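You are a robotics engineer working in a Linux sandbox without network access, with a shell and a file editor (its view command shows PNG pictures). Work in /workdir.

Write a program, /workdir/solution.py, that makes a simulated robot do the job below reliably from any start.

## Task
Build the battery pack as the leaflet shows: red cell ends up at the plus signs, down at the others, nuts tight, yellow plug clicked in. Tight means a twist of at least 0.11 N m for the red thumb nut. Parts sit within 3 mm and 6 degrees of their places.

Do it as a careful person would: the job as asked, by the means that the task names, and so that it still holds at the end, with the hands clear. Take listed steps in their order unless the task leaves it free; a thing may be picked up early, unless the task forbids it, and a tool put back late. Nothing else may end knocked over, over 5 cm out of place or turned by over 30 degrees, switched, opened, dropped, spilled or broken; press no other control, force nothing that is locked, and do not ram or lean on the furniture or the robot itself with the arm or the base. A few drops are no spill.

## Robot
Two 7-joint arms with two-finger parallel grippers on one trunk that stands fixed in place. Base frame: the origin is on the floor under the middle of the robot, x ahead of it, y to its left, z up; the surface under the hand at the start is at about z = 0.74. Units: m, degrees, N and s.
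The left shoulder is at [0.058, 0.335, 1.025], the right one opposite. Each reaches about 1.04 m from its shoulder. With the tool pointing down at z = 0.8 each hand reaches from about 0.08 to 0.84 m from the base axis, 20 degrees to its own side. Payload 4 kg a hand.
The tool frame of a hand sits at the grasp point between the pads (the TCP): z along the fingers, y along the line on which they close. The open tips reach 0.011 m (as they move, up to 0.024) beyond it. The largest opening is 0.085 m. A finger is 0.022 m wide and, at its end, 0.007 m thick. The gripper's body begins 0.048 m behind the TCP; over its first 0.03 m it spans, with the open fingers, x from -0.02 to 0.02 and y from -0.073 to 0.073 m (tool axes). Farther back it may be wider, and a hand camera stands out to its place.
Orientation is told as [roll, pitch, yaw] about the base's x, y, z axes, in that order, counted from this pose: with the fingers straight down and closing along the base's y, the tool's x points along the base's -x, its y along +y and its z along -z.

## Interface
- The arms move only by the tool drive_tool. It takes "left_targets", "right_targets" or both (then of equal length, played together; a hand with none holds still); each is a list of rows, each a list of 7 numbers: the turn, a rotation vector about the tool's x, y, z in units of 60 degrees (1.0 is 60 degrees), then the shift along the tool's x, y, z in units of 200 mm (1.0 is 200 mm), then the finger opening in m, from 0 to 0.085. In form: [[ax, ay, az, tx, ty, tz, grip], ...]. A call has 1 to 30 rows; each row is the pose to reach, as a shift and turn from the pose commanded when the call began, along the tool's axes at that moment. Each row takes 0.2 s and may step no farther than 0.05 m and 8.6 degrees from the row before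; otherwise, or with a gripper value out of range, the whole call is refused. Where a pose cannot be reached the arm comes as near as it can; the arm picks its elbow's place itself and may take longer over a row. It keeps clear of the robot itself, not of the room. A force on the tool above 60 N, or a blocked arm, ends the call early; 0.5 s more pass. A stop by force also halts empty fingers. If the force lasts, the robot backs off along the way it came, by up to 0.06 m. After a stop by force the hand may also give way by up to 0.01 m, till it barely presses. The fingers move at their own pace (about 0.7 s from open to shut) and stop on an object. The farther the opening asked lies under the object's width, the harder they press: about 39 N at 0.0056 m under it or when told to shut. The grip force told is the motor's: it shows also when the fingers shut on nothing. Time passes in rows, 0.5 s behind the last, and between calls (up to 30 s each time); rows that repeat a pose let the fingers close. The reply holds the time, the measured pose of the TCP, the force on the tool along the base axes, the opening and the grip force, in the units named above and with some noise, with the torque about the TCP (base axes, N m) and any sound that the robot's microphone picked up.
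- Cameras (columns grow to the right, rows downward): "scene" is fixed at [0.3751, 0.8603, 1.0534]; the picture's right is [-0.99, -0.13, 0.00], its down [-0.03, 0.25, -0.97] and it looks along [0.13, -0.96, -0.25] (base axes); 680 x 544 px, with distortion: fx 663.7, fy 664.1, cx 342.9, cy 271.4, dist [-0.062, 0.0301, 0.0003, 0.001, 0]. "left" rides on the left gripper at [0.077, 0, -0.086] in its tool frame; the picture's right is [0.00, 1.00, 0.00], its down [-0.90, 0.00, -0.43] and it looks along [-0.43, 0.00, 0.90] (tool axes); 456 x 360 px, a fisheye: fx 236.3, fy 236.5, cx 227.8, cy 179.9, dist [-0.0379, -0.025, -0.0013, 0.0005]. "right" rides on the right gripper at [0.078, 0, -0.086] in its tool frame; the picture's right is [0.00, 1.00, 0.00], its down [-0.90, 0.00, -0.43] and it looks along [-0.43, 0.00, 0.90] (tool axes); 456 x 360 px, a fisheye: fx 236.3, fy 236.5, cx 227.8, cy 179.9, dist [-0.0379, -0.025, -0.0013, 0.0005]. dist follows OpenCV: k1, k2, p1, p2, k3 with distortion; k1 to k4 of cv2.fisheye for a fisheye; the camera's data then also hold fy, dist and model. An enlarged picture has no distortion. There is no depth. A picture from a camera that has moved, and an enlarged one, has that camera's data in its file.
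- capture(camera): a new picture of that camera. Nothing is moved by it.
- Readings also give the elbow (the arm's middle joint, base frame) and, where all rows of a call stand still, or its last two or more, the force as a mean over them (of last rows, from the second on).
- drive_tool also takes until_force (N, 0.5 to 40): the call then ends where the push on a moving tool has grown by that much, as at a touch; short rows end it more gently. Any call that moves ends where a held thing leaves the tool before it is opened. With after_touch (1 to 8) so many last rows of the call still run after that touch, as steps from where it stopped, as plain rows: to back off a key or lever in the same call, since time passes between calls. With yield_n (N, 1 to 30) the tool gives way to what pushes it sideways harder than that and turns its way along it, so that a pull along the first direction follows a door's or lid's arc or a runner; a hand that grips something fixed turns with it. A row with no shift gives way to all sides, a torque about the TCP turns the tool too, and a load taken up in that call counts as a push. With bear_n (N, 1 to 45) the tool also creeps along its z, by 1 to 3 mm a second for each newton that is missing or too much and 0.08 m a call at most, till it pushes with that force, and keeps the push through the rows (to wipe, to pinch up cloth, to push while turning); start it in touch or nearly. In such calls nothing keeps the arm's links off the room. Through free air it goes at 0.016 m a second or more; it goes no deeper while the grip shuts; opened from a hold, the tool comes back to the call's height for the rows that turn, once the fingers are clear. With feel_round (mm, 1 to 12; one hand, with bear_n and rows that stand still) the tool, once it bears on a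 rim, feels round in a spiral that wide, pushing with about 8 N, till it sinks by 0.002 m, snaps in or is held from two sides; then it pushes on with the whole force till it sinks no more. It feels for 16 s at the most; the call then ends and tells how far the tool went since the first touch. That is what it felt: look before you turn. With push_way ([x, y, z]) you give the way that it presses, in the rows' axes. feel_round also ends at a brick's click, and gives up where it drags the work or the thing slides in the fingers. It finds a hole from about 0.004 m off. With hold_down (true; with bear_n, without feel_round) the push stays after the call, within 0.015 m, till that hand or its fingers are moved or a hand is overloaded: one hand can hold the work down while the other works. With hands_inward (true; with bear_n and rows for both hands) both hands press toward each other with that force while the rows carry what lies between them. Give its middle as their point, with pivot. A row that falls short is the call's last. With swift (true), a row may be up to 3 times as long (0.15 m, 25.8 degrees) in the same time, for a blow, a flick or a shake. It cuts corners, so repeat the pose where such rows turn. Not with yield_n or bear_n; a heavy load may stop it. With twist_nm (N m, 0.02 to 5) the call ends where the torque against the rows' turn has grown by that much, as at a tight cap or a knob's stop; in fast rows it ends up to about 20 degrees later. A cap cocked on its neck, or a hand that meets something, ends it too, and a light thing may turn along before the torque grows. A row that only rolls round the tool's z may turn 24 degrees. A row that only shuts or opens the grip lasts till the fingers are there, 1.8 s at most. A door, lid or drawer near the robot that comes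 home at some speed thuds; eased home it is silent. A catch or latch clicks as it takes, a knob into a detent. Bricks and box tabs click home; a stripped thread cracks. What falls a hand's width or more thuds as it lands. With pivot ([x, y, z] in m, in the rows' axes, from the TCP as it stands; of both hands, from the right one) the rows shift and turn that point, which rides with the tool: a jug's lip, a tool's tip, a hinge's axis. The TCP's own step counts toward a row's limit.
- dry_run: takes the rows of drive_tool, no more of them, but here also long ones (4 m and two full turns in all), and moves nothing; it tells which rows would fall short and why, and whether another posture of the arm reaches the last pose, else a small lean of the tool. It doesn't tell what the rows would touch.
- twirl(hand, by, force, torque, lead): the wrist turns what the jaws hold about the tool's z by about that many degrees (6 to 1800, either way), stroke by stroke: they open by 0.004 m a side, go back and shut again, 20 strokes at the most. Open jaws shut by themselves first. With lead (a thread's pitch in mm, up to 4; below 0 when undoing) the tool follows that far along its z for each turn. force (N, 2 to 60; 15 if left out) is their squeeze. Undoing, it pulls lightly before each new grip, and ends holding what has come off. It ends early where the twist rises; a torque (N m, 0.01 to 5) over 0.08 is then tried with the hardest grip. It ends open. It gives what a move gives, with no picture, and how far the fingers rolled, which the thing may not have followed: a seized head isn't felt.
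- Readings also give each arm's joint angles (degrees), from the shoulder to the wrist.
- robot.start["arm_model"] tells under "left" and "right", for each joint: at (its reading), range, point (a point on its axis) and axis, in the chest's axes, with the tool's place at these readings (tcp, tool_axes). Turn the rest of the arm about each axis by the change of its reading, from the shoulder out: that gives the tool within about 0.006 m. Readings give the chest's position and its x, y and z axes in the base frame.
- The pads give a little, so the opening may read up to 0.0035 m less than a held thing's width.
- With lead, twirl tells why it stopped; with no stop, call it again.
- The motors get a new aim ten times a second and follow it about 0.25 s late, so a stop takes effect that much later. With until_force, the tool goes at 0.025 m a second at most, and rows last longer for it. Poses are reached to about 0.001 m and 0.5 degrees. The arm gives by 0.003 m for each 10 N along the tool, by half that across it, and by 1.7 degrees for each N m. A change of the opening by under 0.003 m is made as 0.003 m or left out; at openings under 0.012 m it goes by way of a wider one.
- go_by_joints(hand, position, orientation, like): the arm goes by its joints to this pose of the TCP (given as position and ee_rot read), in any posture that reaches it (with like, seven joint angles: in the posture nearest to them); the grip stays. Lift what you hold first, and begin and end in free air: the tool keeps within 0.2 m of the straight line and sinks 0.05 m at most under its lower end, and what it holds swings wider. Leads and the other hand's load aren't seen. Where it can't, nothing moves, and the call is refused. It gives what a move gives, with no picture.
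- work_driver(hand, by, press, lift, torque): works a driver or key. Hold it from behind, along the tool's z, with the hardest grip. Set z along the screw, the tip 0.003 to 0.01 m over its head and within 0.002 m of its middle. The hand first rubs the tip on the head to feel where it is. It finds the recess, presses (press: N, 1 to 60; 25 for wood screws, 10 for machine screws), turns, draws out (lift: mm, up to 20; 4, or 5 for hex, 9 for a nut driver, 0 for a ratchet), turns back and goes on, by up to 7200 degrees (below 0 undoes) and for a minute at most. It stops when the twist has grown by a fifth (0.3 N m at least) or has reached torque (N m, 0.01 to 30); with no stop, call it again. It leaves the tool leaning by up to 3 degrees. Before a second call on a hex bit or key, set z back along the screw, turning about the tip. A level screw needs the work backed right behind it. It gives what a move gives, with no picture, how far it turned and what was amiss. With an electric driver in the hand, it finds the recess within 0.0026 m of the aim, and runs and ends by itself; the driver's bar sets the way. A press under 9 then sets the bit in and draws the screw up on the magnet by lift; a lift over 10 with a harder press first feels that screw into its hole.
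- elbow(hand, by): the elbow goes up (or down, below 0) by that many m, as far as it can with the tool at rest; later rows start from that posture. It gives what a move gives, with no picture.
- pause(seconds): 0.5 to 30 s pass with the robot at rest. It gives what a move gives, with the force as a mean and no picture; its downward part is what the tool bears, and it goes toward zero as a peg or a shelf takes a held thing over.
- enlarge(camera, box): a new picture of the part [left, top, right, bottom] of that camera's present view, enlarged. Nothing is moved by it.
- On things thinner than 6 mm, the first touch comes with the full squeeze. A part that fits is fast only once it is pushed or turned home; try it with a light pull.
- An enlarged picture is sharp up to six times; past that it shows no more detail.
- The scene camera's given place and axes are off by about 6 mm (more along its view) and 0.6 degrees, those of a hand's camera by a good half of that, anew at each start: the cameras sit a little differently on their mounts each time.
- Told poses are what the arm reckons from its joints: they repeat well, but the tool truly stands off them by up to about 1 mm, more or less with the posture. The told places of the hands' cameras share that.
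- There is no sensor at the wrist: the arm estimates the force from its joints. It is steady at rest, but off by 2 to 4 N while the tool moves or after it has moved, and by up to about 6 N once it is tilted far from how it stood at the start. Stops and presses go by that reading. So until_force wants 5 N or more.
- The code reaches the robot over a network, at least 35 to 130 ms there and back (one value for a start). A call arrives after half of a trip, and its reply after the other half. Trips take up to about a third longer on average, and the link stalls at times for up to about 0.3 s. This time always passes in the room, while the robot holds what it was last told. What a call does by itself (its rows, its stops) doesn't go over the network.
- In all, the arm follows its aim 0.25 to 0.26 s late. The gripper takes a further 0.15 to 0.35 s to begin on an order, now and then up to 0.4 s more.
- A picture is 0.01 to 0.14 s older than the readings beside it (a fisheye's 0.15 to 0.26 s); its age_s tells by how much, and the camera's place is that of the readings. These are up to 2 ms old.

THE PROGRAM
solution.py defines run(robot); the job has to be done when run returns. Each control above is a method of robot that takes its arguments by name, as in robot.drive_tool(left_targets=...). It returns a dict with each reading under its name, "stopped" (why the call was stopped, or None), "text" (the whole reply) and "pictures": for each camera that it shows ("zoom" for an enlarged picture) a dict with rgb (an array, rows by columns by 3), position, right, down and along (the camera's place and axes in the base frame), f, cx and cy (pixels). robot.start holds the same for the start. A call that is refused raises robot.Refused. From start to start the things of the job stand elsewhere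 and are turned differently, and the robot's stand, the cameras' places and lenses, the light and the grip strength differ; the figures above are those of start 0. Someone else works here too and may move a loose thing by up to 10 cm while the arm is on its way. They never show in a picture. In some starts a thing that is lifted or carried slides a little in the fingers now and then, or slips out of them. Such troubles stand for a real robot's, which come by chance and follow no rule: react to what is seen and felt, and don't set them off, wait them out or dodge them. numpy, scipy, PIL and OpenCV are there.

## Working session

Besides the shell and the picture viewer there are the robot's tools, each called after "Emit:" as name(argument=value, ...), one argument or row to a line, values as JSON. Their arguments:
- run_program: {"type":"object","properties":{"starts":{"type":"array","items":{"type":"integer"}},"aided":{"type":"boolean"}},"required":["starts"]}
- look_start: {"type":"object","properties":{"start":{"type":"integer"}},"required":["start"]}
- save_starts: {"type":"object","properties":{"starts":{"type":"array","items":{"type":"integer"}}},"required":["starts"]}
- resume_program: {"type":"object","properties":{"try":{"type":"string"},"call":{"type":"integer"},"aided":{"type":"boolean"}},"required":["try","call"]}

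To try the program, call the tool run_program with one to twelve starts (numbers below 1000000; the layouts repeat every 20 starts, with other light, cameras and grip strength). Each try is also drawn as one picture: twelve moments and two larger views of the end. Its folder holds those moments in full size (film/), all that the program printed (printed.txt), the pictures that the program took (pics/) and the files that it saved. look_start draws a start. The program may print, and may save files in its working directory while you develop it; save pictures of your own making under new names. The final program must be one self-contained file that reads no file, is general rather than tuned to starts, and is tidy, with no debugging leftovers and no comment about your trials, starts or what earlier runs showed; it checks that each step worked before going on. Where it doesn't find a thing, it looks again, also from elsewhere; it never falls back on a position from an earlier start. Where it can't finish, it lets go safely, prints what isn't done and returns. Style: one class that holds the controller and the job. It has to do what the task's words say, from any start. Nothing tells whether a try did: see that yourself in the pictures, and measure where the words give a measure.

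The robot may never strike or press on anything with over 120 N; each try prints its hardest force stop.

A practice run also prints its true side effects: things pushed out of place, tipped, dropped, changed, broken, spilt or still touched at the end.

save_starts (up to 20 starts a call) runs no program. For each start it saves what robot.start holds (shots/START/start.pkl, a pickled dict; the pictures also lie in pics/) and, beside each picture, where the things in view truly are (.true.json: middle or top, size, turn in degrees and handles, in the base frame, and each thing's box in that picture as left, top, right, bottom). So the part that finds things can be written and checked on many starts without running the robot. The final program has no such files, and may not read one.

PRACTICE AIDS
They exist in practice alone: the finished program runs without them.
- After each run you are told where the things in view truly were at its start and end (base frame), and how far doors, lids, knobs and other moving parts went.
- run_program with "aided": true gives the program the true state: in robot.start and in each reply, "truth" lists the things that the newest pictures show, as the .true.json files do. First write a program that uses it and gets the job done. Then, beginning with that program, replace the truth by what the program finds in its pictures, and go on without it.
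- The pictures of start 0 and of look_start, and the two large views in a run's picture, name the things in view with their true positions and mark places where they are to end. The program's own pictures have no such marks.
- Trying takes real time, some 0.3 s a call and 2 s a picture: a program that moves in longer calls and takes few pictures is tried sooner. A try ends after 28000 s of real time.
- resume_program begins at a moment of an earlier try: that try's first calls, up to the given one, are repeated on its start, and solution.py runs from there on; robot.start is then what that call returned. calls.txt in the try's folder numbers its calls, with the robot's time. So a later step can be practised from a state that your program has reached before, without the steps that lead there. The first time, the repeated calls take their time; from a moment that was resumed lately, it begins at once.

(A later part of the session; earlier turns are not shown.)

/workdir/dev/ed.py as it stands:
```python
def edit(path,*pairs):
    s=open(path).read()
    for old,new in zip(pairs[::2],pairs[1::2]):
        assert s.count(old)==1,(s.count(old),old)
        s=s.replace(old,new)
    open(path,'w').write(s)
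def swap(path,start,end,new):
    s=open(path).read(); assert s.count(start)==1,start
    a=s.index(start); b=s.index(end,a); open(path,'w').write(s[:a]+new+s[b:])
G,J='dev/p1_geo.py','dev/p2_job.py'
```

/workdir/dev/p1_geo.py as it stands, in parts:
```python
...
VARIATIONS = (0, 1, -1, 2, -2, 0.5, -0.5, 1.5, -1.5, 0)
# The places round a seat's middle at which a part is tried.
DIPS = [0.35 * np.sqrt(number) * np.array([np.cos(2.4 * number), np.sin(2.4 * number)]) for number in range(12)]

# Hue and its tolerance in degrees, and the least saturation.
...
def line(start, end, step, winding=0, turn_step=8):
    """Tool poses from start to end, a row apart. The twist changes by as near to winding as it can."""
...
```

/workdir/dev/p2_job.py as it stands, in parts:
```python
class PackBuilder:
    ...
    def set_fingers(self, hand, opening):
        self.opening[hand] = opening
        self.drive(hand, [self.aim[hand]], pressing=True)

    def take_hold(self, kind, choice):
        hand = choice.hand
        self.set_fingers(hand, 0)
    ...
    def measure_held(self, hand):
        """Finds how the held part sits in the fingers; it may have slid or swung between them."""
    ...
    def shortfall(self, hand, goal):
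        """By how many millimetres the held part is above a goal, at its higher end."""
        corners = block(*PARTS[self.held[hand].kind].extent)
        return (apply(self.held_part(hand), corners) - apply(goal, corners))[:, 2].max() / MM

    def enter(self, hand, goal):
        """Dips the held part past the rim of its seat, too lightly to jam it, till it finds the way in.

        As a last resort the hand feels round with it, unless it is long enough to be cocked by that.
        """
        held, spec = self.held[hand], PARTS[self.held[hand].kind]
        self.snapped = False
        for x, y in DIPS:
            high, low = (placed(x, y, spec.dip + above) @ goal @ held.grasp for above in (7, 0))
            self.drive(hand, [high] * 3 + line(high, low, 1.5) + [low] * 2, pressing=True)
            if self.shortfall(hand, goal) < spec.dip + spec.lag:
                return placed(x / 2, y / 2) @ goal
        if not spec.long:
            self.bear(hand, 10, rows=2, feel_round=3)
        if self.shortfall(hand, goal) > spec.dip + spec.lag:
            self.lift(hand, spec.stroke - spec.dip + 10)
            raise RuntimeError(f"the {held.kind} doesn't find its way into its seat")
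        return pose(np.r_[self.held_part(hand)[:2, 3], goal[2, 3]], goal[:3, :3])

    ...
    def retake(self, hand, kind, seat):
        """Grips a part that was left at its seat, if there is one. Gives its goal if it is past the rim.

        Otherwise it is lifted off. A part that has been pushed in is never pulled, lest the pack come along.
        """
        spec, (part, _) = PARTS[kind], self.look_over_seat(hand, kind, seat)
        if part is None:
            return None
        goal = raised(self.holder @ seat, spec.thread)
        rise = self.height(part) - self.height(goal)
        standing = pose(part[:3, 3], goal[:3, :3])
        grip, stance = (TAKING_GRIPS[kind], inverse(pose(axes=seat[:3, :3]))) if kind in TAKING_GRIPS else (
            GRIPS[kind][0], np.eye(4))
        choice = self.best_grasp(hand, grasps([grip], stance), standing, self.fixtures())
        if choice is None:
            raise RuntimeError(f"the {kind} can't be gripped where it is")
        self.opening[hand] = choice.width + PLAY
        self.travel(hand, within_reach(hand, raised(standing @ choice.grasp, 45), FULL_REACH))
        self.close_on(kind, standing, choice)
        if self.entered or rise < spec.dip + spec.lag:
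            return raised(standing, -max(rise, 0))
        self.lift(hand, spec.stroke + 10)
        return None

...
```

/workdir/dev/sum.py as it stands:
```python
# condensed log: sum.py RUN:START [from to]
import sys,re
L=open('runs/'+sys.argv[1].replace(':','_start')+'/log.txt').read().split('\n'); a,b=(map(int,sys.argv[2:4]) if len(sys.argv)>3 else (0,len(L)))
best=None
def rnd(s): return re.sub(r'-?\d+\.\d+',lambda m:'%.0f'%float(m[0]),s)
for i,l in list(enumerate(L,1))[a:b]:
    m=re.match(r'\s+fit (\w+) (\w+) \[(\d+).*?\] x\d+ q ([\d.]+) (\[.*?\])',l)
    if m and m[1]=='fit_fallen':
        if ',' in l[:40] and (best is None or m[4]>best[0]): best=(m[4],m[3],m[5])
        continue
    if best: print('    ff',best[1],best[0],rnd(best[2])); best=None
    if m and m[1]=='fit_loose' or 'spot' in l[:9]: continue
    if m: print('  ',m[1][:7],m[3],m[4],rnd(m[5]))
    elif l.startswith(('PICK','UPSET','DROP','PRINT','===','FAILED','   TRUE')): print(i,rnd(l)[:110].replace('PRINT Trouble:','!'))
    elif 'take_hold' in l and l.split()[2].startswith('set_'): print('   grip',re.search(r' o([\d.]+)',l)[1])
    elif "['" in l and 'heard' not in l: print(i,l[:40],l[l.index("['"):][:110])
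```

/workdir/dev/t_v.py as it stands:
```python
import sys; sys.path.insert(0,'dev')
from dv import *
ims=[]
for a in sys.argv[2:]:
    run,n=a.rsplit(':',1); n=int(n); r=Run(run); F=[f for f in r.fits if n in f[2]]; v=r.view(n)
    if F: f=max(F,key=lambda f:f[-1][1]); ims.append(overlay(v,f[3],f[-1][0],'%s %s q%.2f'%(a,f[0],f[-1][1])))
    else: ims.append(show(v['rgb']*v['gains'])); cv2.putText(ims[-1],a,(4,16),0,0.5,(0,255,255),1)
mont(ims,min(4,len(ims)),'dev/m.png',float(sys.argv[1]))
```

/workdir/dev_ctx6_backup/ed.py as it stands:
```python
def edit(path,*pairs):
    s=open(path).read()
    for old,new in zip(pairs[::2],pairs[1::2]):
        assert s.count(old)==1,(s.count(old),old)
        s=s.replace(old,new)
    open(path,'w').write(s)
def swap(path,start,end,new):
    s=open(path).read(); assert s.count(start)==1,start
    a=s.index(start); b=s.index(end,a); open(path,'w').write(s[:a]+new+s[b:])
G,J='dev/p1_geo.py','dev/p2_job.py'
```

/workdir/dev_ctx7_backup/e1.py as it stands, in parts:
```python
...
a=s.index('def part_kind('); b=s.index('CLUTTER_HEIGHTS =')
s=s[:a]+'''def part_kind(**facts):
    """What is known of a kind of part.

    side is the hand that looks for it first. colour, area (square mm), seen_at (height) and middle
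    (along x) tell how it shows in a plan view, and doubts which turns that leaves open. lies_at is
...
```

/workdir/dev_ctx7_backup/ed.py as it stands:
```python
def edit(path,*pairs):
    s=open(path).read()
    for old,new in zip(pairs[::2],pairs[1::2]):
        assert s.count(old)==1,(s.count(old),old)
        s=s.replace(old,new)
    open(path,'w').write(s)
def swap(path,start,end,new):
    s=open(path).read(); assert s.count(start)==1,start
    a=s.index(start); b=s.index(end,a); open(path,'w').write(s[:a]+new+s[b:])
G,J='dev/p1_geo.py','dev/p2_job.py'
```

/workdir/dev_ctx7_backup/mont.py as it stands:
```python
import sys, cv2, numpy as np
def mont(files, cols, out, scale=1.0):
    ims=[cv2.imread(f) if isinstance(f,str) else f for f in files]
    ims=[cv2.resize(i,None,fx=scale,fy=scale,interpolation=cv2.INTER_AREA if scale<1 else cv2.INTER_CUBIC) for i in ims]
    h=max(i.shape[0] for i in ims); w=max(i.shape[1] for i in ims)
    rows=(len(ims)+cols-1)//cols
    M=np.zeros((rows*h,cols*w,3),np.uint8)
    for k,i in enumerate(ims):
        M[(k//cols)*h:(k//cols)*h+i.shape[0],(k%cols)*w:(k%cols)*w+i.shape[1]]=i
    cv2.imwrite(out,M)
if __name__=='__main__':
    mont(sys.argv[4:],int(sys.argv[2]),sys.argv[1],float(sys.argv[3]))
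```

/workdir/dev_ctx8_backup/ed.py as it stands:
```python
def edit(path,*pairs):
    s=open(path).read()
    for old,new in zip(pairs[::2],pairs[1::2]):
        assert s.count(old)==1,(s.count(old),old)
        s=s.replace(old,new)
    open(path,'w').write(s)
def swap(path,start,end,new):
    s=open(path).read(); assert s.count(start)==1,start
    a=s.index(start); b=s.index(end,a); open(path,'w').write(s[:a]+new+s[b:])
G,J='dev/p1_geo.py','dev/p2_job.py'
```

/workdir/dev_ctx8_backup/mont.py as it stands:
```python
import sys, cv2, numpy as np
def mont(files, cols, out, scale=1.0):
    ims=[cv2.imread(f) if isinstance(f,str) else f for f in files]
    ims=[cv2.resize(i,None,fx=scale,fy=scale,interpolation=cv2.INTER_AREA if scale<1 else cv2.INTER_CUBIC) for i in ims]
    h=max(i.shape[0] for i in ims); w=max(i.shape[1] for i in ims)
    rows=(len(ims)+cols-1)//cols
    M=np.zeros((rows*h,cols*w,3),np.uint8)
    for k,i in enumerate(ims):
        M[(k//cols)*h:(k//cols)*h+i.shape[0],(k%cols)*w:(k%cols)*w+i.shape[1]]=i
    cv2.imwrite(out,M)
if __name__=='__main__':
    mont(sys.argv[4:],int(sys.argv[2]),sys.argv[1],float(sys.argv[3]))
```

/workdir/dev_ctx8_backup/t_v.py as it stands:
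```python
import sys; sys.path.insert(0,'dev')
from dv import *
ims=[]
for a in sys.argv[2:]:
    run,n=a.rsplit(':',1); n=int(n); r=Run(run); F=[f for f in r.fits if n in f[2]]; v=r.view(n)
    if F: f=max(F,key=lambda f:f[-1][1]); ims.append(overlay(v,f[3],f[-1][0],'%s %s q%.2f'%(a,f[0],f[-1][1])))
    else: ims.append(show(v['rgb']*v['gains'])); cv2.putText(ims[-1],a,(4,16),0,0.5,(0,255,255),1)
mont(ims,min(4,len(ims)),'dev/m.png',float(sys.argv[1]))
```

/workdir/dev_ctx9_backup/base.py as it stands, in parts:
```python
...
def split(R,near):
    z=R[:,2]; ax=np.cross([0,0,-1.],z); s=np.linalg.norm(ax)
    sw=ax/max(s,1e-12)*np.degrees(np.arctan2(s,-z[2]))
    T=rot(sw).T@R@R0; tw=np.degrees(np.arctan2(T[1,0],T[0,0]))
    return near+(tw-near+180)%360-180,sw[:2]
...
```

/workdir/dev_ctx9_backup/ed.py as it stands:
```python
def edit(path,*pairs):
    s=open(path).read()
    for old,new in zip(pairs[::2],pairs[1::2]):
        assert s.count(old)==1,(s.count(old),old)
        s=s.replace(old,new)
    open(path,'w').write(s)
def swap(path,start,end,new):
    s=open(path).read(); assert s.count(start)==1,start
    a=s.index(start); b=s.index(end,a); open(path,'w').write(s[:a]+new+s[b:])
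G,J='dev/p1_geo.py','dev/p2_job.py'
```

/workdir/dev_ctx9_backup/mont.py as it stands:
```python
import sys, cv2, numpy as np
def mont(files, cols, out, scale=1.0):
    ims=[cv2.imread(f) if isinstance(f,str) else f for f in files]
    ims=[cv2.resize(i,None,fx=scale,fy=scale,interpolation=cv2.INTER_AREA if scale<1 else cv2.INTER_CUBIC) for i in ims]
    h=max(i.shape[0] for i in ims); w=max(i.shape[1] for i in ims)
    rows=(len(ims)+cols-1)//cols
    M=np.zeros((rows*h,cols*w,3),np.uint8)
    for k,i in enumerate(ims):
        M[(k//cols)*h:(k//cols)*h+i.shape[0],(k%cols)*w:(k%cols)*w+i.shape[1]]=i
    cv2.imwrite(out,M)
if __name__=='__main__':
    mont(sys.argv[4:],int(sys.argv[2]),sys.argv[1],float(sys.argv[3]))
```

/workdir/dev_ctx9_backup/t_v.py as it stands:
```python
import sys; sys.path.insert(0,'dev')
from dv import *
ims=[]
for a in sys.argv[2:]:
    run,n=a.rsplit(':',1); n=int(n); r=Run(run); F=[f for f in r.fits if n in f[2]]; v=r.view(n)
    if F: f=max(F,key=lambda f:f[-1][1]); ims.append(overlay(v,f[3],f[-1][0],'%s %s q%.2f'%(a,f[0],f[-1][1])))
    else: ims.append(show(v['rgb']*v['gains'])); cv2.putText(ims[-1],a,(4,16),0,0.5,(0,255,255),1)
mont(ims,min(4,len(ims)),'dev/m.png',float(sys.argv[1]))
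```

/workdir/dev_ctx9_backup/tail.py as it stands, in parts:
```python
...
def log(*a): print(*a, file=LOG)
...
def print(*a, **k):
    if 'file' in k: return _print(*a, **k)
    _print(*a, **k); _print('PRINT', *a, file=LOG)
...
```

```bash
cd /workdir && export OMP_NUM_THREADS=1; f=runs/024_start1019/log.txt; a=$(grep -n "PICK frame" $f | head -1 | cut -d: -f1); sed -n "$a,+52p" $f | grep -v "fit_loose\|look_over\|settled" | sed 's/ J(.*)//' | cut -c1-210; python3 dev/t_v.py 0.85 024:1019:307 024:1019:308 024:1019:322 024:1019:323 
```

```text
PICK frame [470.27 -267.13 739.96 | 0.0 0.0 -78.9] right cost 0.0 [0.00 0.00 26.96 | 0.0 0.0 0.0]
293 t527 travel<pick<fetch r 7 [ 470.2 -267.9  816.6] [0.1, 0.1, -78.7] F [0.3, 0.5, -0.1] T [-0.26, -0.08, 0.04] o46.2 
   fit pick frame [294, 295] x1 q 0.89 [470.46 -267.33 740.18 | 0.0 -0.1 -78.8] d [0.23 0.15 0.22 | 0.1 -0.1 0.0]
296 t529 close_on<pick<fetch r 6 [ 470.6 -267.1  787. ] [0.1, 0.1, -78.7] F [0.3, 0.4, 0.2] T [-0.29, 0.18, 0.09] o46.2 
297 t530 settle<close_on<pick<fetch r 2 [ 470.6 -266.8  787.4] [0.1, 0.1, -78.7] F [0.4, 0.4, 0.2] T [-0.29, 0.2, 0.09] o46.2 
298 t532 close_on<pick<fetch r 6 [ 470.8 -267.8  766.6] [0.1, 0.1, -78.7] F [0.1, 0.1, -1.3] T [-0.13, 0.06, -0.02] o46.2 
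299 t534 set_fingers<take_hold<close_on<pic r 1 [ 470.8 -267.6  766.7] [0.1, 0.1, -78.7] F [-0.3, 0.4, -0.1] T [-0.29, 0.12, -0.06] o35.9 
300 t536 lift<pick<fetch r 4 [ 471.  -267.5  792.5] [0.1, 0.1, -78.7] F [0.5, 0.5, -2.1] T [-0.18, 0.14, -0.02] o35.9 
301 t540 travel<line_up r 19 [473.6   8.3 804. ] [-0.2, 0.0, -83.4] F [0.1, 0.3, -1.2] T [-0.2, -0.01, 0.03] o35.9 
302 t542 travel<line_up r 7 [473.3   9.1 863.1] [-0.2, 0.0, -83.4] F [1.1, 1.1, -2.1] T [-0.32, 0.2, 0.01] o35.9 
   fit measure_held frame [303, 304] x1 q 0.92 [472.92 9.29 836.25 | -0.2 -0.1 -83.5] d [-0.24 -0.27 0.11 | 0.1 -0.2 -0.1]
   held [-0.24 -0.27 -26.85 | 0.1 -0.2 -0.1]
305 t544 line_up r 5 [536.8  16.1 862.8] [0.1, 0.1, -83.4] F [-0.2, 0.6, -0.4] T [-0.19, 0.01, 0.06] o35.9 
306 t547 line_up r 14 [577.5  20.7 842. ] [0.1, 0.1, -83.4] F [0.1, 0.4, -0.4] T [-0.23, -0.01, 0.11] o35.9 
307 t548 settle<line_up r 2 [577.6  20.5 840.1] [0.1, 0.1, -83.4] F [0.3, 0.3, 0.0] T [-0.19, 0.06, 0.01] o35.9 
308 t551 enter r 10 [577.6  20.8 834.5] [0.1, 0.5, -83.4] F [-0.3, -0.2, 3.1] T [-0.08, 0.19, 0.05] o35.9 
   dip frame lag 1.86 off -0.37 0.32
309 t554 enter r 10 [577.6  20.9 834.1] [0.1, 0.4, -83.4] F [1.0, 0.6, 2.3] T [-0.2, 0.26, 0.09] o35.9 
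   dip frame lag 1.28 off -0.42 0.33
310 t555 push_home r 9 [577.9  20.5 830.1] [0.1, 0.3, -83.4] F [0.7, 0.8, 1.7] T [-0.34, 0.15, 0.12] o35.9: the force on the tool changed by as much as was asked; the commanded pose now lies on the row's line, 
311 t559 bear<push_home r 15 [578.2  20.7 829.9] [0.0, 0.3, -83.4] F [-4.1, -1.3, 14.4] T [-0.52, 0.14, 0.15] o35.9 
312 t562 bear<push_home r 15 [578.   21.1 829.4] [0.1, 0.5, -83.4] F [-4.2, -2.5, 20.6] T [-0.1, 0.24, 0.11] o35.9 
   short 18.54 snapped False
313 t565 set_fingers<let_go r 1 [577.6  21.1 829.4] [0.1, 0.4, -83.4] F [0.4, 1.1, 0.2] T [-0.24, 0.14, 0.1] o46.2 
314 t567 lift r 9 [577.5  21.  869.8] [-0.3, 0.2, -83.4] F [1.6, 0.3, -0.6] T [-0.28, 0.26, 0.12] o46.2 
315 t568 lift r 4 [577.5  20.8 874.7] [0.2, 0.4, -83.4] F [1.3, 0.5, -1.1] T [-0.34, 0.22, 0.05] o46.2 
   fit find_at_seat frame [316, 317] x4 q 0.88 [577.30 21.92 803.31 | 2.7 3.5 -83.4] d [-1.05 0.37 19.30 | -0.3 4.0 0.0]
   seated False
   fit find_at_seat frame [319, 320, 322, 323] x5 q 0.88 [577.26 21.96 803.48 | 2.6 3.7 -83.3] d [-1.10 0.33 19.47 | -0.5 4.1 0.0]
   seated False
PRINT Trouble: the frame isn't seen in its seat.
   fit find_at_seat frame [325, 326, 328, 329] x5 q 0.83 [577.44 21.94 803.26 | 2.9 3.7 -83.4] d [-1.05 0.51 19.25 | -0.3 4.3 0.0]
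   seated False
330 t589 travel<retake r 18 [577.5  22.9 875.5] [0.1, -0.1, -83.4] F [0.9, 0.6, 0.9] T [-0.11, 0.16, 0.0] o46.2 
331 t591 close_on<retake r 6 [577.5  21.7 849.9] [0.0, -0.1, -83.4] F [0.0, 0.6, 0.3] T [-0.12, -0.09, 0.16] o46.2 
332 t592 settle<close_on<retake r 2 [577.7  21.8 850.6] [0.1, -0.1, -83.4] F [-0.3, 0.6, 0.2] T [-0.14, -0.12, 0.13] o46.2 
333 t594 close_on<retake r 6 [576.8  21.9 830. ] [0.1, -0.1, -83.4] F [0.2, 0.4, 0.4] T [-0.09, 0.05, 0.01] o46.2 
334 t596 set_fingers<take_hold<close_on<ret r 1 [577.4  22.2 830.5] [0.2, -0.1, -83.4] F [1.4, 1.6, -0.1] T [-0.15, 0.04, 0.03] o35.9 
335 t597 push_home r 8 [577.5  22.2 830.5] [0.1, 0.0, -83.4] F [0.7, 0.6, 0.1] T [-0.19, 0.15, 0.13] o35.9: the force on the tool changed by as much as was asked; the commanded pose now lies on the row's line, 
336 t601 bear<push_home r 15 [577.9  22.4 830.4] [0.2, 0.1, -83.4] F [-4.5, -2.8, 16.0] T [-0.32, 0.36, 0.05] o35.9 
337 t604 bear<push_home r 15 [577.9  22.2 829.7] [0.3, 0.2, -83.4] F [-4.7, -2.3, 23.2] T [-0.41, 0.48, 0.11] o35.9 
   short 18.73 snapped FalseTraceback (most recent call last):
  File "/workdir/dev/t_v.py", line 5, in <module>
    run,n=a.rsplit(':',1); n=int(n); r=Run(run); F=[f for f in r.fits if n in f[2]]; v=r.view(n)
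                                                                                       ~~~~~~^^^
  File "/workdir/dev/dv.py", line 11, in view
    v=dict(s.views[n]); f=sorted(glob.glob(s.dir+'/pics/*.png'),key=lambda x:int(x.split('/')[-1].split('_')[0]))[-len(s.views):][list(s.views).index(n):]
           ~~~~~~~^^^
KeyError: 307
```

```bash
cd /workdir && export OMP_NUM_THREADS=1; python3 dev/t_v.py 0.85 024:1019:316 024:1019:317 024:1019:319 024:1019:320 024:1019:322 024:1019:323 024:1016:340 024:1016:341; f=runs/024_start1019/log.txt; grep "short\|find_at_seat frame" $f | sed -n 7,60p | grep -v ", [0-9]*, " | cut -c1-140 | sed 's/.*\] d/d/' | tr '\n' ' '; for d in runs/02[14]_* runs/018*; do a=$(grep -n "STEP frame" $d/log.txt | cut -d: -f1); b=$(grep -n "STEP link" $d/log.txt | head -1| cut -d: -f1); [ -n "$b" ] && echo "${d:5} $(sed -n "$a,${b}p" $d/log.txt | grep -o "dip frame lag.*\|short [-0-9.]*\|bear<" | head -6 | sed 's/dip frame//' | tr '\n' ' ')"; done
```

```text
   short 18.54 snapped False d [-1.05 0.37 19.30 | -0.3 4.0 0.0]    short 18.73 snapped False d [-1.34 0.72 19.29 | -0.3 4.0 -0.0]    short 18.53 snapped False d [-1.12 0.51 19.13 | -0.3 4.1 -0.0]    short 19.23 snapped False d [-1.40 0.45 19.23 | -0.2 4.1 0.0]    short 19.03 snapped False d [-1.05 0.55 19.01 | -0.2 4.1 0.0]    short 19.03 snapped False d [-1.04 0.50 19.04 | -0.2 4.0 0.0]    short 19.63 snapped False d [-1.24 0.61 18.84 | -0.1 4.0 0.0]    short 19.03 snapped False d [-1.13 0.66 19.14 | -0.2 4.0 0.0]    short 19.13 snapped False d [-0.99 0.51 19.20 | -0.2 4.0 0.0]    short -0.67 snapped False d [-1.30 0.27 -0.23 | -0.1 -0.1 0.0]    short 0.02 snapped False    short -0.15 snapped False    short -0.23 snapped False    short -0.19 snapped False    short -0.43 snapped False    short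 -0.95 snapped False    short -0.48 snapped True 021_start801  lag 3.02 off -0.79 0.44  lag 0.24 off -0.31 -0.14 short -0.48 
021_start803  lag 0.51 off 0.51 0.30 short -0.41 
021_start804  lag -0.32 off -0.23 -0.18 short 0.14 
021_start806  lag 0.50 off -0.42 0.12 short -0.52 
021_start807  lag 0.28 off -0.48 0.21 short -0.38 
021_start808  lag 0.01 off 0.12 -0.20 short -0.57 
021_start809  lag 3.18 off -0.58 0.70  lag 0.75 off -0.36 0.14 short -0.44 
021_start812  lag 0.15 off -0.21 -0.18 short -0.33 
021_start813  lag 0.07 off 0.02 0.26 short -0.64 
021_start814  lag 0.16 off -0.26 -0.09 short -0.22 
021_start815  lag 0.32 off 0.04 -0.12 short -0.11 
021_start818  lag 0.35 off -0.23 -0.32 short 0.05 
024_start1001  lag 3.08 off -0.59 0.28  lag 0.54 off -0.22 -0.47 short -0.17 
024_start1003  lag 2.22 off -0.11 0.44  lag 0.35 off -0.44 -0.47 short -0.09 
024_start1006  lag 0.28 off -0.07 -0.28 short -0.20 
024_start1009  lag 0.18 off -0.14 0.40 short -0.23 
024_start1011  lag 0.84 off -0.47 0.11 short -0.09 
024_start1012  lag 3.45 off 0.65 0.36  lag 3.45 off 0.55 0.37  lag 2.29 off 0.42 0.05  lag 3.97 off 0.28 0.17  lag 0.17 off 0.54 -0.24 short -0.16 
024_start1015  lag 0.27 off 0.06 0.09 short -0.18 
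024_start1016  lag 1.56 off -0.55 0.37  lag 1.18 off -0.50 0.27 bear< bear< short 18.30 bear< 
024_start1017  lag 0.55 off -0.64 -0.22 short -0.45 
024_start1018  lag -0.28 off 0.46 -0.28 short -0.41 
024_start1019  lag 1.86 off -0.37 0.32  lag 1.28 off -0.42 0.33 bear< bear< short 18.54 bear< 
018_start310  lag 2.06 off 0.15 0.28  lag 0.52 off -0.69 -0.16 short 0.03 
018_start500  lag 0.52 off -0.23 -0.37 short -0.16 
018_start501  lag 1.44 off -0.35 0.63  lag 1.50 off 0.32 0.06  lag 0.30 off 0.22 0.16 short -0.03 
018_start502  lag 2.24 off -0.28 0.30  lag 0.09 off -0.22 -0.91 short -0.69 
018_start505  lag 0.24 off -0.03 -0.02 short -0.59 
018_start511  lag 0.69 off 0.24 -0.13 short -0.87 
018_start512  lag 0.71 off 0.05 0.15 short -0.69 
018_start513  lag 3.05 off -0.57 0.29  lag 0.24 off -0.40 -0.61 short -0.57 
018_start517  lag 0.02 off -0.13 -0.00 short -0.07 
018_start518  lag 0.29 off -0.19 0.23 short -0.11 
018_start519  lag 2.01 off 0.12 0.53  lag 3.41 off -0.50 0.31  lag 0.39 off 0.63 -0.40 short -0.70 
```

View /workdir/dev/m.png

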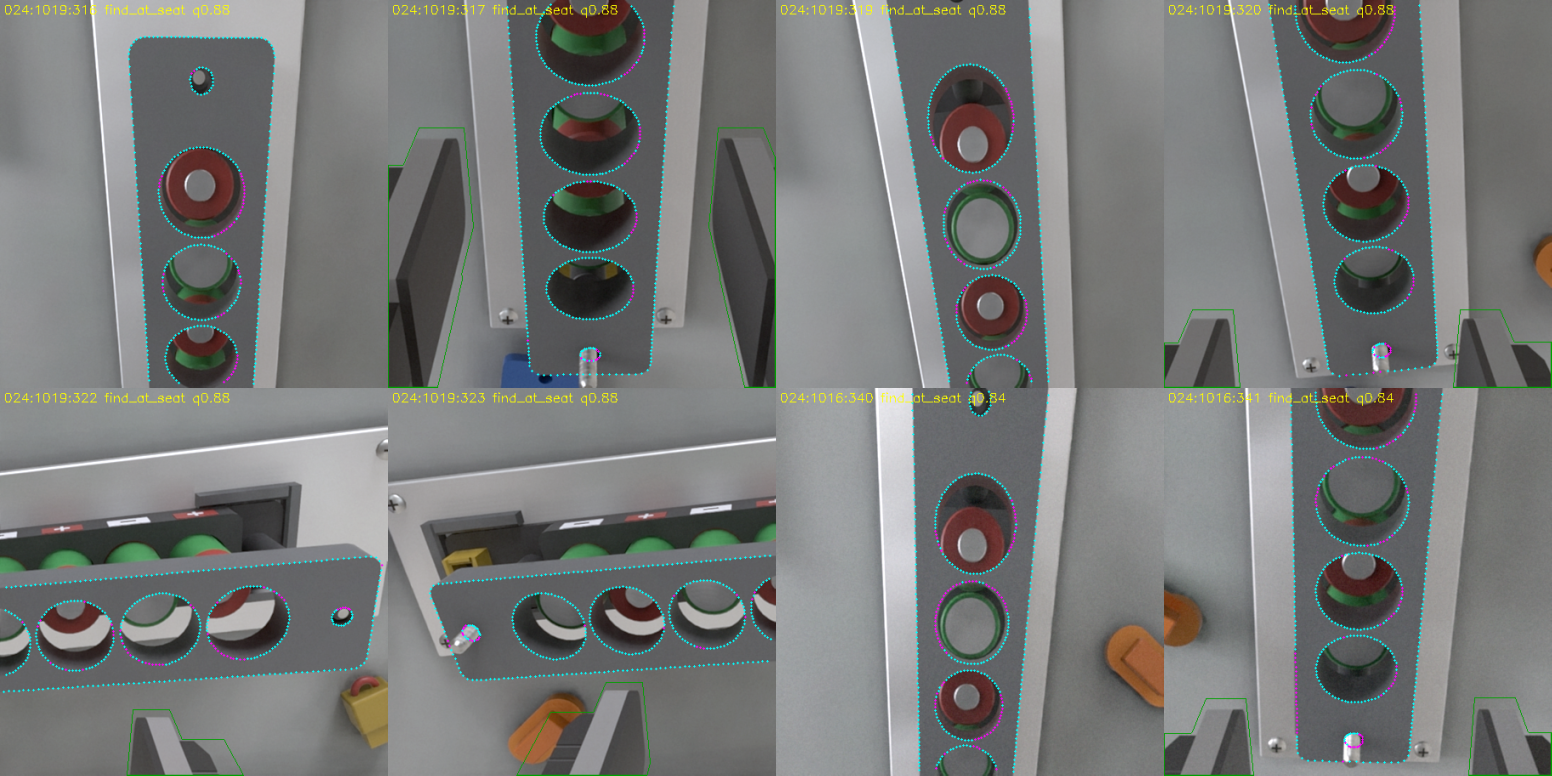

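```bash
cd /workdir && export OMP_NUM_THREADS=1; grep -n "dip " -B6 dev/tail.py | head -30; cat > dev/t_dip.py <<'E'
import re,glob,sys,numpy as np,cv2
sys.path.insert(0,'dev')
from mont import mont
D={}
for d in sorted(sum((glob.glob('runs/'+p) for p in sys.argv[1].split(',')),[])):
    L=open(d+'/log.txt').read().split('\n')
    for i,l in enumerate(L):
        m=re.match(r'\s+dip (\w+) lag (\S+) off (\S+) (\S+)',l); k=re.match(r'\d+ t\d+ enter (\w) \d+ \[.*?\] \[(.*?)\]',L[i-1])
        if m and k: D.setdefault(m[1]+(k[1] if m[1]=='nut' else ''),[]).append((float(m[2]),float(m[3]),float(m[4]),eval(k[2])[2]))
ims=[]
for kind,v in D.items():
    im=np.full((360,360,3),255,np.uint8)
    for t in np.arange(-1.5,1.6,.5): c=int(180+t*120); cv2.line(im,(c,0),(c,360),(200,200,200),1+(t==0)); cv2.line(im,(0,c),(360,c),(200,200,200),1+(t==0))
    for lag,x,y,tw in v: cv2.circle(im,(int(180+x*120),int(180-y*120)),3,(0,0,255) if lag>{'plug':2.5,'frame':1}.get(kind,1.4) else (0,160,0),-1 if tw<0 else 1)
    cv2.putText(im,kind+' %d'%len(v),(4,16),0,0.6,(0,0,0)); ims.append(im); print(kind,np.histogram([a[0] for a in v],np.arange(-1,5,.3))[0])
mont(ims,4,'dev/m.png',1)
E
python3 dev/t_dip.py '018*,019*,02[0-4]*'
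```

```text
cell [  0  12  51 117  85  13   2   0   0   0   0   0   0   0   0   0   0   0
   0]
frame [ 0  1  4 17 25 14  1  2  4  2  6  0  1  4  4  1  1  0  0]
link [ 0  5 24 45 37 20  3  0  0  0  0  0  0  0  2 16 13 14  3]
cover [ 0  1  6 19 25 21  4  0  0  0  4  9  0  0 15 10  9  1  0]
nutl [ 2  9 17 19 16  2  1  0  0  0  0  2  0  0  1  2  0  0  0]
plug [ 0  0  0  0  0  0  2  7 17 33 22  3  3  8 20  9 11  5  3]
nutr [0 1 1 6 0 1 0 0 1 0 0 0 0 1 0 0 0 0 0]
```

View /workdir/dev/m.png

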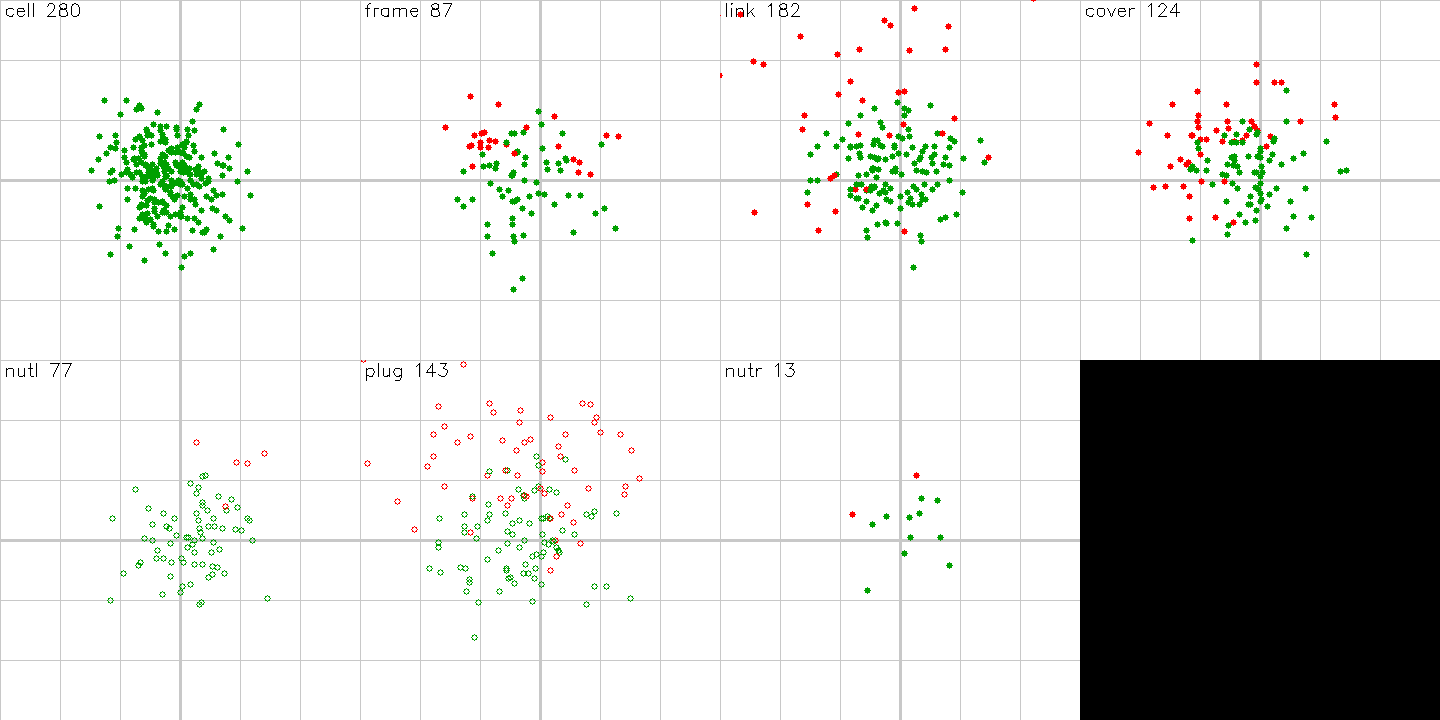

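```bash
cd /workdir && export OMP_NUM_THREADS=1; python3 - <<'E'
import sys; sys.path.insert(0,'dev')
from ed import *
edit(G,'''# The places round a seat's middle at which a part is tried.
DIPS = [0.35 * np.sqrt(number) * np.array([np.cos(2.4 * number), np.sin(2.4 * number)]) for number in range(12)]
''','''# A spiral of places round a seat's middle at which a part is tried.
DIPS = [(0.1, -0.25) + 0.35 * np.sqrt(k) * np.array([np.cos(2.4 * k), np.sin(2.4 * k)]) for k in range(12)]
''')
edit(J,'''        As a last resort the hand feels round with it, unless it is long enough to be cocked by that.
''','''        A long part is looked at each time, because it swings in the fingers if one end is held back.
        With the others the hand feels round as a last resort.
''','''pressing=True)
            if self.shortfall(hand, goal) < spec.dip + spec.lag:''','''pressing=True)
            if spec.long:
                self.measure_held(hand)
            if self.shortfall(hand, goal) < spec.dip + spec.lag:''',
'''        Otherwise it is lifted off. A part that has been pushed in is never pulled, lest the pack come along.
''','''        Otherwise it is lifted off, or threaded anew if it hangs cocked on the studs. A part that has
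        been pushed in is never pulled out, lest the pack come along.
''','''        if self.entered or rise < spec.dip + spec.lag:
''','''        if self.entered and spec.long and rise > spec.dip / 2:
            return self.enter(hand, goal)
        if self.entered or rise < spec.dip + spec.lag:
''')
E
f=runs/024_start1016/log.txt; a=$(grep -n "STEP link" $f | head -1 | cut -d: -f1); python3 dev/sum.py 024:1016 $a 2000 | cut -c1-170 | grep -v "locate\|find_at\|measure\|grip"
```

```text
   examine 370 1.00 [451 -135 740 | -4 -0 -34]
457 PICK link [451 -135 740 | 0 0 -34] right cost 14 [0 0 32 | 0 0 180]
   pick 372 0.96 [451 -135 742 | -0 -1 -34]
467 ! the right hand missed the link.
   examine 383 1.00 [522 -274 741 | 3 -5 102]
473 PICK link [522 -274 741 | 0 0 102] right cost 14 [0 0 32 | 0 0 0]
   pick 386 0.94 [521 -275 742 | -0 0 102]
501 === STEP link [0 0 53 | 0 0 0] after call 404 t 681 cpu 16
   examine 415 1.00 [460 -85 739 | -6 -1 -33]
512 PICK link [460 -85 739 | 0 0 -33] right cost 14 [0 0 32 | 0 0 180]
   pick 417 0.98 [461 -85 742 | -0 -1 -34]
537 === STEP link [52 0 53 | 0 0 0] after call 433 t 724 cpu 17
   examine 444 1.00 [628 -39 740 | -5 -0 -37]
548 PICK link [628 -39 740 | 0 0 -37] right cost 14 [0 0 32 | 0 0 0]
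   pick 446 0.97 [627 -38 742 | 0 1 -38]
573 === STEP cover [0 0 58 | 0 0 0] after call 462 t 769 cpu 18
   examine 471 0.98 [661 -389 741 | 0 -0 41]
582 PICK cover [661 -389 741 | 0 0 41] right cost 0 [0 0 27 | 0 0 180]
   pick 473 0.99 [662 -389 741 | -0 -0 41]
607 === STEP nut [-92 0 72 | 0 0 0] after call 492 t 815 cpu 19
   examine 500 0.78 [639 177 742 | 8 9 -90]
616 PICK nut [639 177 742 | 9 9 -90] left cost 0 [0 0 28 | -0 -0 -150]
   pick 502 0.92 [639 175 740 | 0 0 -91]
631 ! the nut slipped out of the left hand.
    ff 523 0.76 [506 41 754 | 18 112 110]
660 PICK nut [506 41 754 | 18 112 110] left cost 88 [-2 19 22 | -25 -28 -80]
   pick 530 0.78 [506 41 754 | 18 112 110]
664 ! the left hand met something on its way to the nut.
    ff 536 0.88 [506 41 754 | -28 95 74]
687 PICK nut [506 41 754 | -28 95 74] left cost 90 [-16 10 22 | -10 -34 -31]
   pick 543 0.80 [506 41 754 | -28 95 74]
691 ! the left hand met something on its way to the nut.
    ff 555 0.88 [659 376 739 | 0 -1 -46]
721 PICK nut [659 375 741 | 0 0 -47] left cost 0 [0 0 28 | 0 0 120]
   pick 560 0.92 [659 376 741 | -0 -0 -48]
744 576 t1013 tighten l 0 [542.1  31.7 839.7 ['fingers rolled: 890.0', 'strokes: 6']
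745 577 t1083 tighten l 0 [542.3  31.8 838.2 ['fingers rolled: 890.0', 'strokes: 6']
746 578 t1147 tighten l 0 [541.7  31.2 836.7 ['fingers rolled: 393.0', 'strokes: 6', 'stopped: the twist at the wrist rose to the torque asked for']
751 === STEP nut [92 0 72 | 0 0 0] after call 581 t 1150 cpu 29
    ff 588 0.78 [506 41 752 | 13 112 106]
776 PICK nut [506 41 752 | 13 112 106] left cost 133 [-4 18 6 | -90 -9 9]
   pick 595 0.13 [512 45 752 | -12 122 120]
    ff 609 0.77 [443 -58 749 | 74 64 72]
812 PICK nut [442 -59 749 | 76 64 73] left cost 92 [2 17 8 | -64 73 64]
   pick 616 0.86 [443 -58 749 | 76 64 73]
    ff 630 0.81 [443 -56 740 | 1 0 88]
848 PICK nut [443 -57 741 | 0 0 86] left cost 0 [0 0 28 | 0 0 0]
   pick 635 0.86 [443 -57 740 | -0 -0 85]
869 649 t1326 tighten l 0 [ 535.  -151.8  84 ['fingers rolled: 880.0', 'strokes: 6']
870 650 t1397 tighten l 0 [ 534.9 -153.1  84 ['fingers rolled: 890.0', 'strokes: 6']
871 651 t1447 tighten l 0 [ 534.5 -152.4  84 ['fingers rolled: 399.0', 'strokes: 5', 'stopped: the twist at the wrist rose to the torque asked for']
876 === STEP plug [116 0 22 | 0 -90 0] after call 654 t 1451 cpu 41
   examine 663 0.96 [644 89 746 | -1 1 49]
886 PICK plug [644 89 746 | 0 0 49] left cost 2 [-14 0 20 | 0 0 0]
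   pick 665 0.95 [644 88 747 | -0 0 49]
897 ! the plug slipped out of the left hand.
    ff 679 0.91 [492 137 749 | 84 -38 -39]
931 PICK plug [492 136 751 | -84 38 -38] left cost 43 [6 -14 17 | 27 -27 87]
   pick 686 0.96 [492 137 751 | -84 38 -38]
    ff 702 0.83 [441 -57 745 | -1 -5 179]
976 PICK plug [441 -58 747 | 0 0 179] left cost 2 [-14 0 20 | 0 0 0]
   pick 707 0.92 [441 -57 746 | 1 0 179]
987 ! the plug slipped out of the left hand.
    ff 719 0.93 [439 -72 749 | 90 -5 -5]
1020 PICK plug [439 -72 751 | -90 5 -5] right cost 41 [7 -14 -17 | 107 107 -34]
   pick 727 0.89 [438 -72 751 | -90 5 -5]
1029 733 t1612 travel<put_down<relay<fetch<fe ['right hand out of reach, approached as far as the arm can: row 12 (row 12: joint 6, 7 at its end (1 is at th
1030 ! the right arm is at its limit.
1033 ! the plug slipped out of the right hand.
    ff 741 0.76 [476 -22 747 | 0 -0 96]
1066 PICK plug [476 -22 747 | 0 0 96] left cost 22 [6 0 18 | 0 0 90]
   pick 749 0.77 [476 -22 746 | -0 0 96]
    ff 763 0.94 [443 -58 746 | 0 -0 88]
1110 PICK plug [443 -58 747 | 0 0 88] left cost 2 [-14 0 20 | 0 0 0]
   pick 768 0.93 [443 -58 746 | 0 0 88]
   hand_ov 779 0.93 [456 -57 806 | -36 -35 -88]
1151 PRINT The pack is built.
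```

```bash
cd /workdir && export OMP_NUM_THREADS=1; f=runs/024_start1016/log.txt; sed -n '661,664p;688,691p;1021,1036p' $f | grep -v "fit\|settled" | cut -c1-330; python3 dev/t_v.py 0.85 024:1016:523 024:1016:530 024:1016:543 024:1016:595
```

```text
529 t880 travel<pick<relay<fetch l 22 [515.8  61.9 825. ] [0.0, 55.0, 64.9] F [-4.2, 0.9, 3.2] T [0.02, -0.51, 0.51] o26.0 J(-28 97 -95 79 47 71 72) 
531 t881 close_on<pick<relay<fetch l 7 [518.2  64.1 819. ] [-1.1, 55.4, 64.5] F [-4.7, 1.3, -0.7] T [0.03, -0.37, 0.51] o26.0 J(-28 98 -94 79 47 70 73) ["stopped in row 4 (left hand): the force on the tool changed by as much as was asked; the commanded pose now lies on the row's line, as far along as the tool got"]
PRINT Trouble: the left hand met something on its way to the nut.
542 t900 travel<pick<relay<fetch l 22 [516.1  62.4 824. ] [-0.2, 54.9, 64.7] F [-4.6, 1.2, 3.4] T [0.03, -0.42, 0.43] o26.4 J(-28 95 -92 79 44 69 74) 
544 t901 close_on<pick<relay<fetch l 7 [518.   64.6 818.7] [-1.3, 55.2, 64.3] F [-3.8, 2.2, 0.2] T [-0.12, -0.41, 0.48] o26.4 J(-28 96 -92 79 45 69 74) ["stopped in row 4 (left hand): the force on the tool changed by as much as was asked; the commanded pose now lies on the row's line, as far along as the tool got"]
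PRINT Trouble: the left hand met something on its way to the nut.
726 t1601 travel<pick<relay<fetch<fetch_upri r 26 [443.5 -90.  813.7] [-0.2, 55.0, -96.8] F [-0.4, 1.9, -4.3] T [0.21, -0.12, -0.04] o46.0 J(18 52 28 125 -94 76 170) 
728 t1603 close_on<pick<relay<fetch<fetch_up r 6 [443.2 -88.9 784.2] [-0.3, 55.1, -96.8] F [-0.6, 1.9, -3.9] T [0.25, -0.07, 0.0] o46.0 J(17 56 26 124 -96 76 174) 
729 t1604 settle<close_on<pick<relay<fetch<f r 2 [443.2 -89.  784.4] [-0.2, 55.0, -96.8] F [-0.6, 1.7, -3.9] T [0.26, -0.09, -0.01] o46.0 J(17 56 26 124 -96 76 174) 
730 t1606 close_on<pick<relay<fetch<fetch_up r 5 [442.4 -89.6 764.1] [-0.3, 55.0, -96.7] F [-0.2, 1.0, -3.4] T [0.14, -0.15, 0.18] o46.0 J(24 63 36 124 -100 86 175) 
731 t1607 set_fingers<take_hold<close_on<pic r 1 [442.8 -89.6 765.1] [0.3, 54.8, -96.4] F [0.1, 2.0, -1.8] T [0.19, -0.22, 0.08] o32.9 J(24 63 36 124 -100 86 175) 
732 t1609 lift<pick<relay<fetch<fetch_uprigh r 4 [442.1 -90.1 790.3] [0.1, 54.7, -96.5] F [-0.6, 1.4, -4.8] T [0.41, -0.08, 0.05] o32.9 J(25 59 38 125 -98 85 172) 
733 t1612 travel<put_down<relay<fetch<fetch_ r 30 [457.7 -72.8 842.7] [31.4, 19.2, -55.1] F [0.5, 2.5, -2.8] T [-0.34, -0.13, 0.05] o31.2 J(66 84 104 130 -108 118 175) ['right hand out of reach, approached as far as the arm can: row 12 (row 12: joint 6, 7 at its end (1 is at the shoulder); short by 0.002 m and 3.0 degrees)']
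PRINT Trouble: the right arm is at its limit.
734 t1612 travel<park r 25 [457.6 -73.1 842.6] [31.4, 19.1, -55.1] F [0.6, 2.7, -2.7] T [-0.34, -0.1, 0.04] o0.0 J(66 84 104 130 -108 118 175) ['stopped in row 1 (right hand): the held thing left the tool; the commanded pose is now the measured one']
735 t1614 travel<park r 0 [457.6 -73.  842.7] [31.4, 19.2, -55.1] F [0.6, 2.8, -2.5] T [-0.39, -0.12, 0.03] o0.0 J(66 84 104 130 -108 118 175) 
PRINT Trouble: the plug slipped out of the right hand.
736 t1620 unwind<recover r 0 [ 380.2 -429.8 1000.4] [0.1, 0.0, -120.0] F [0.3, 1.7, -0.9] T [-0.36, -0.01, -0.13] o0.0 J(-39 8 -24 108 4 65 73) 
737 t1624 travel<search<fetch<fetch_upright l 16 [ 464.7  -66.9 1024.6] [0.0, 0.1, 89.8] F [-1.9, -1.6, 0.6] T [0.19, -0.21, 0.11] o85.1 J(38 38 -15 58 9 85 40) 
   spot plug 738 ['[477.12 -22.97 746.78 | 0.0 -0.0 96.3]']
```

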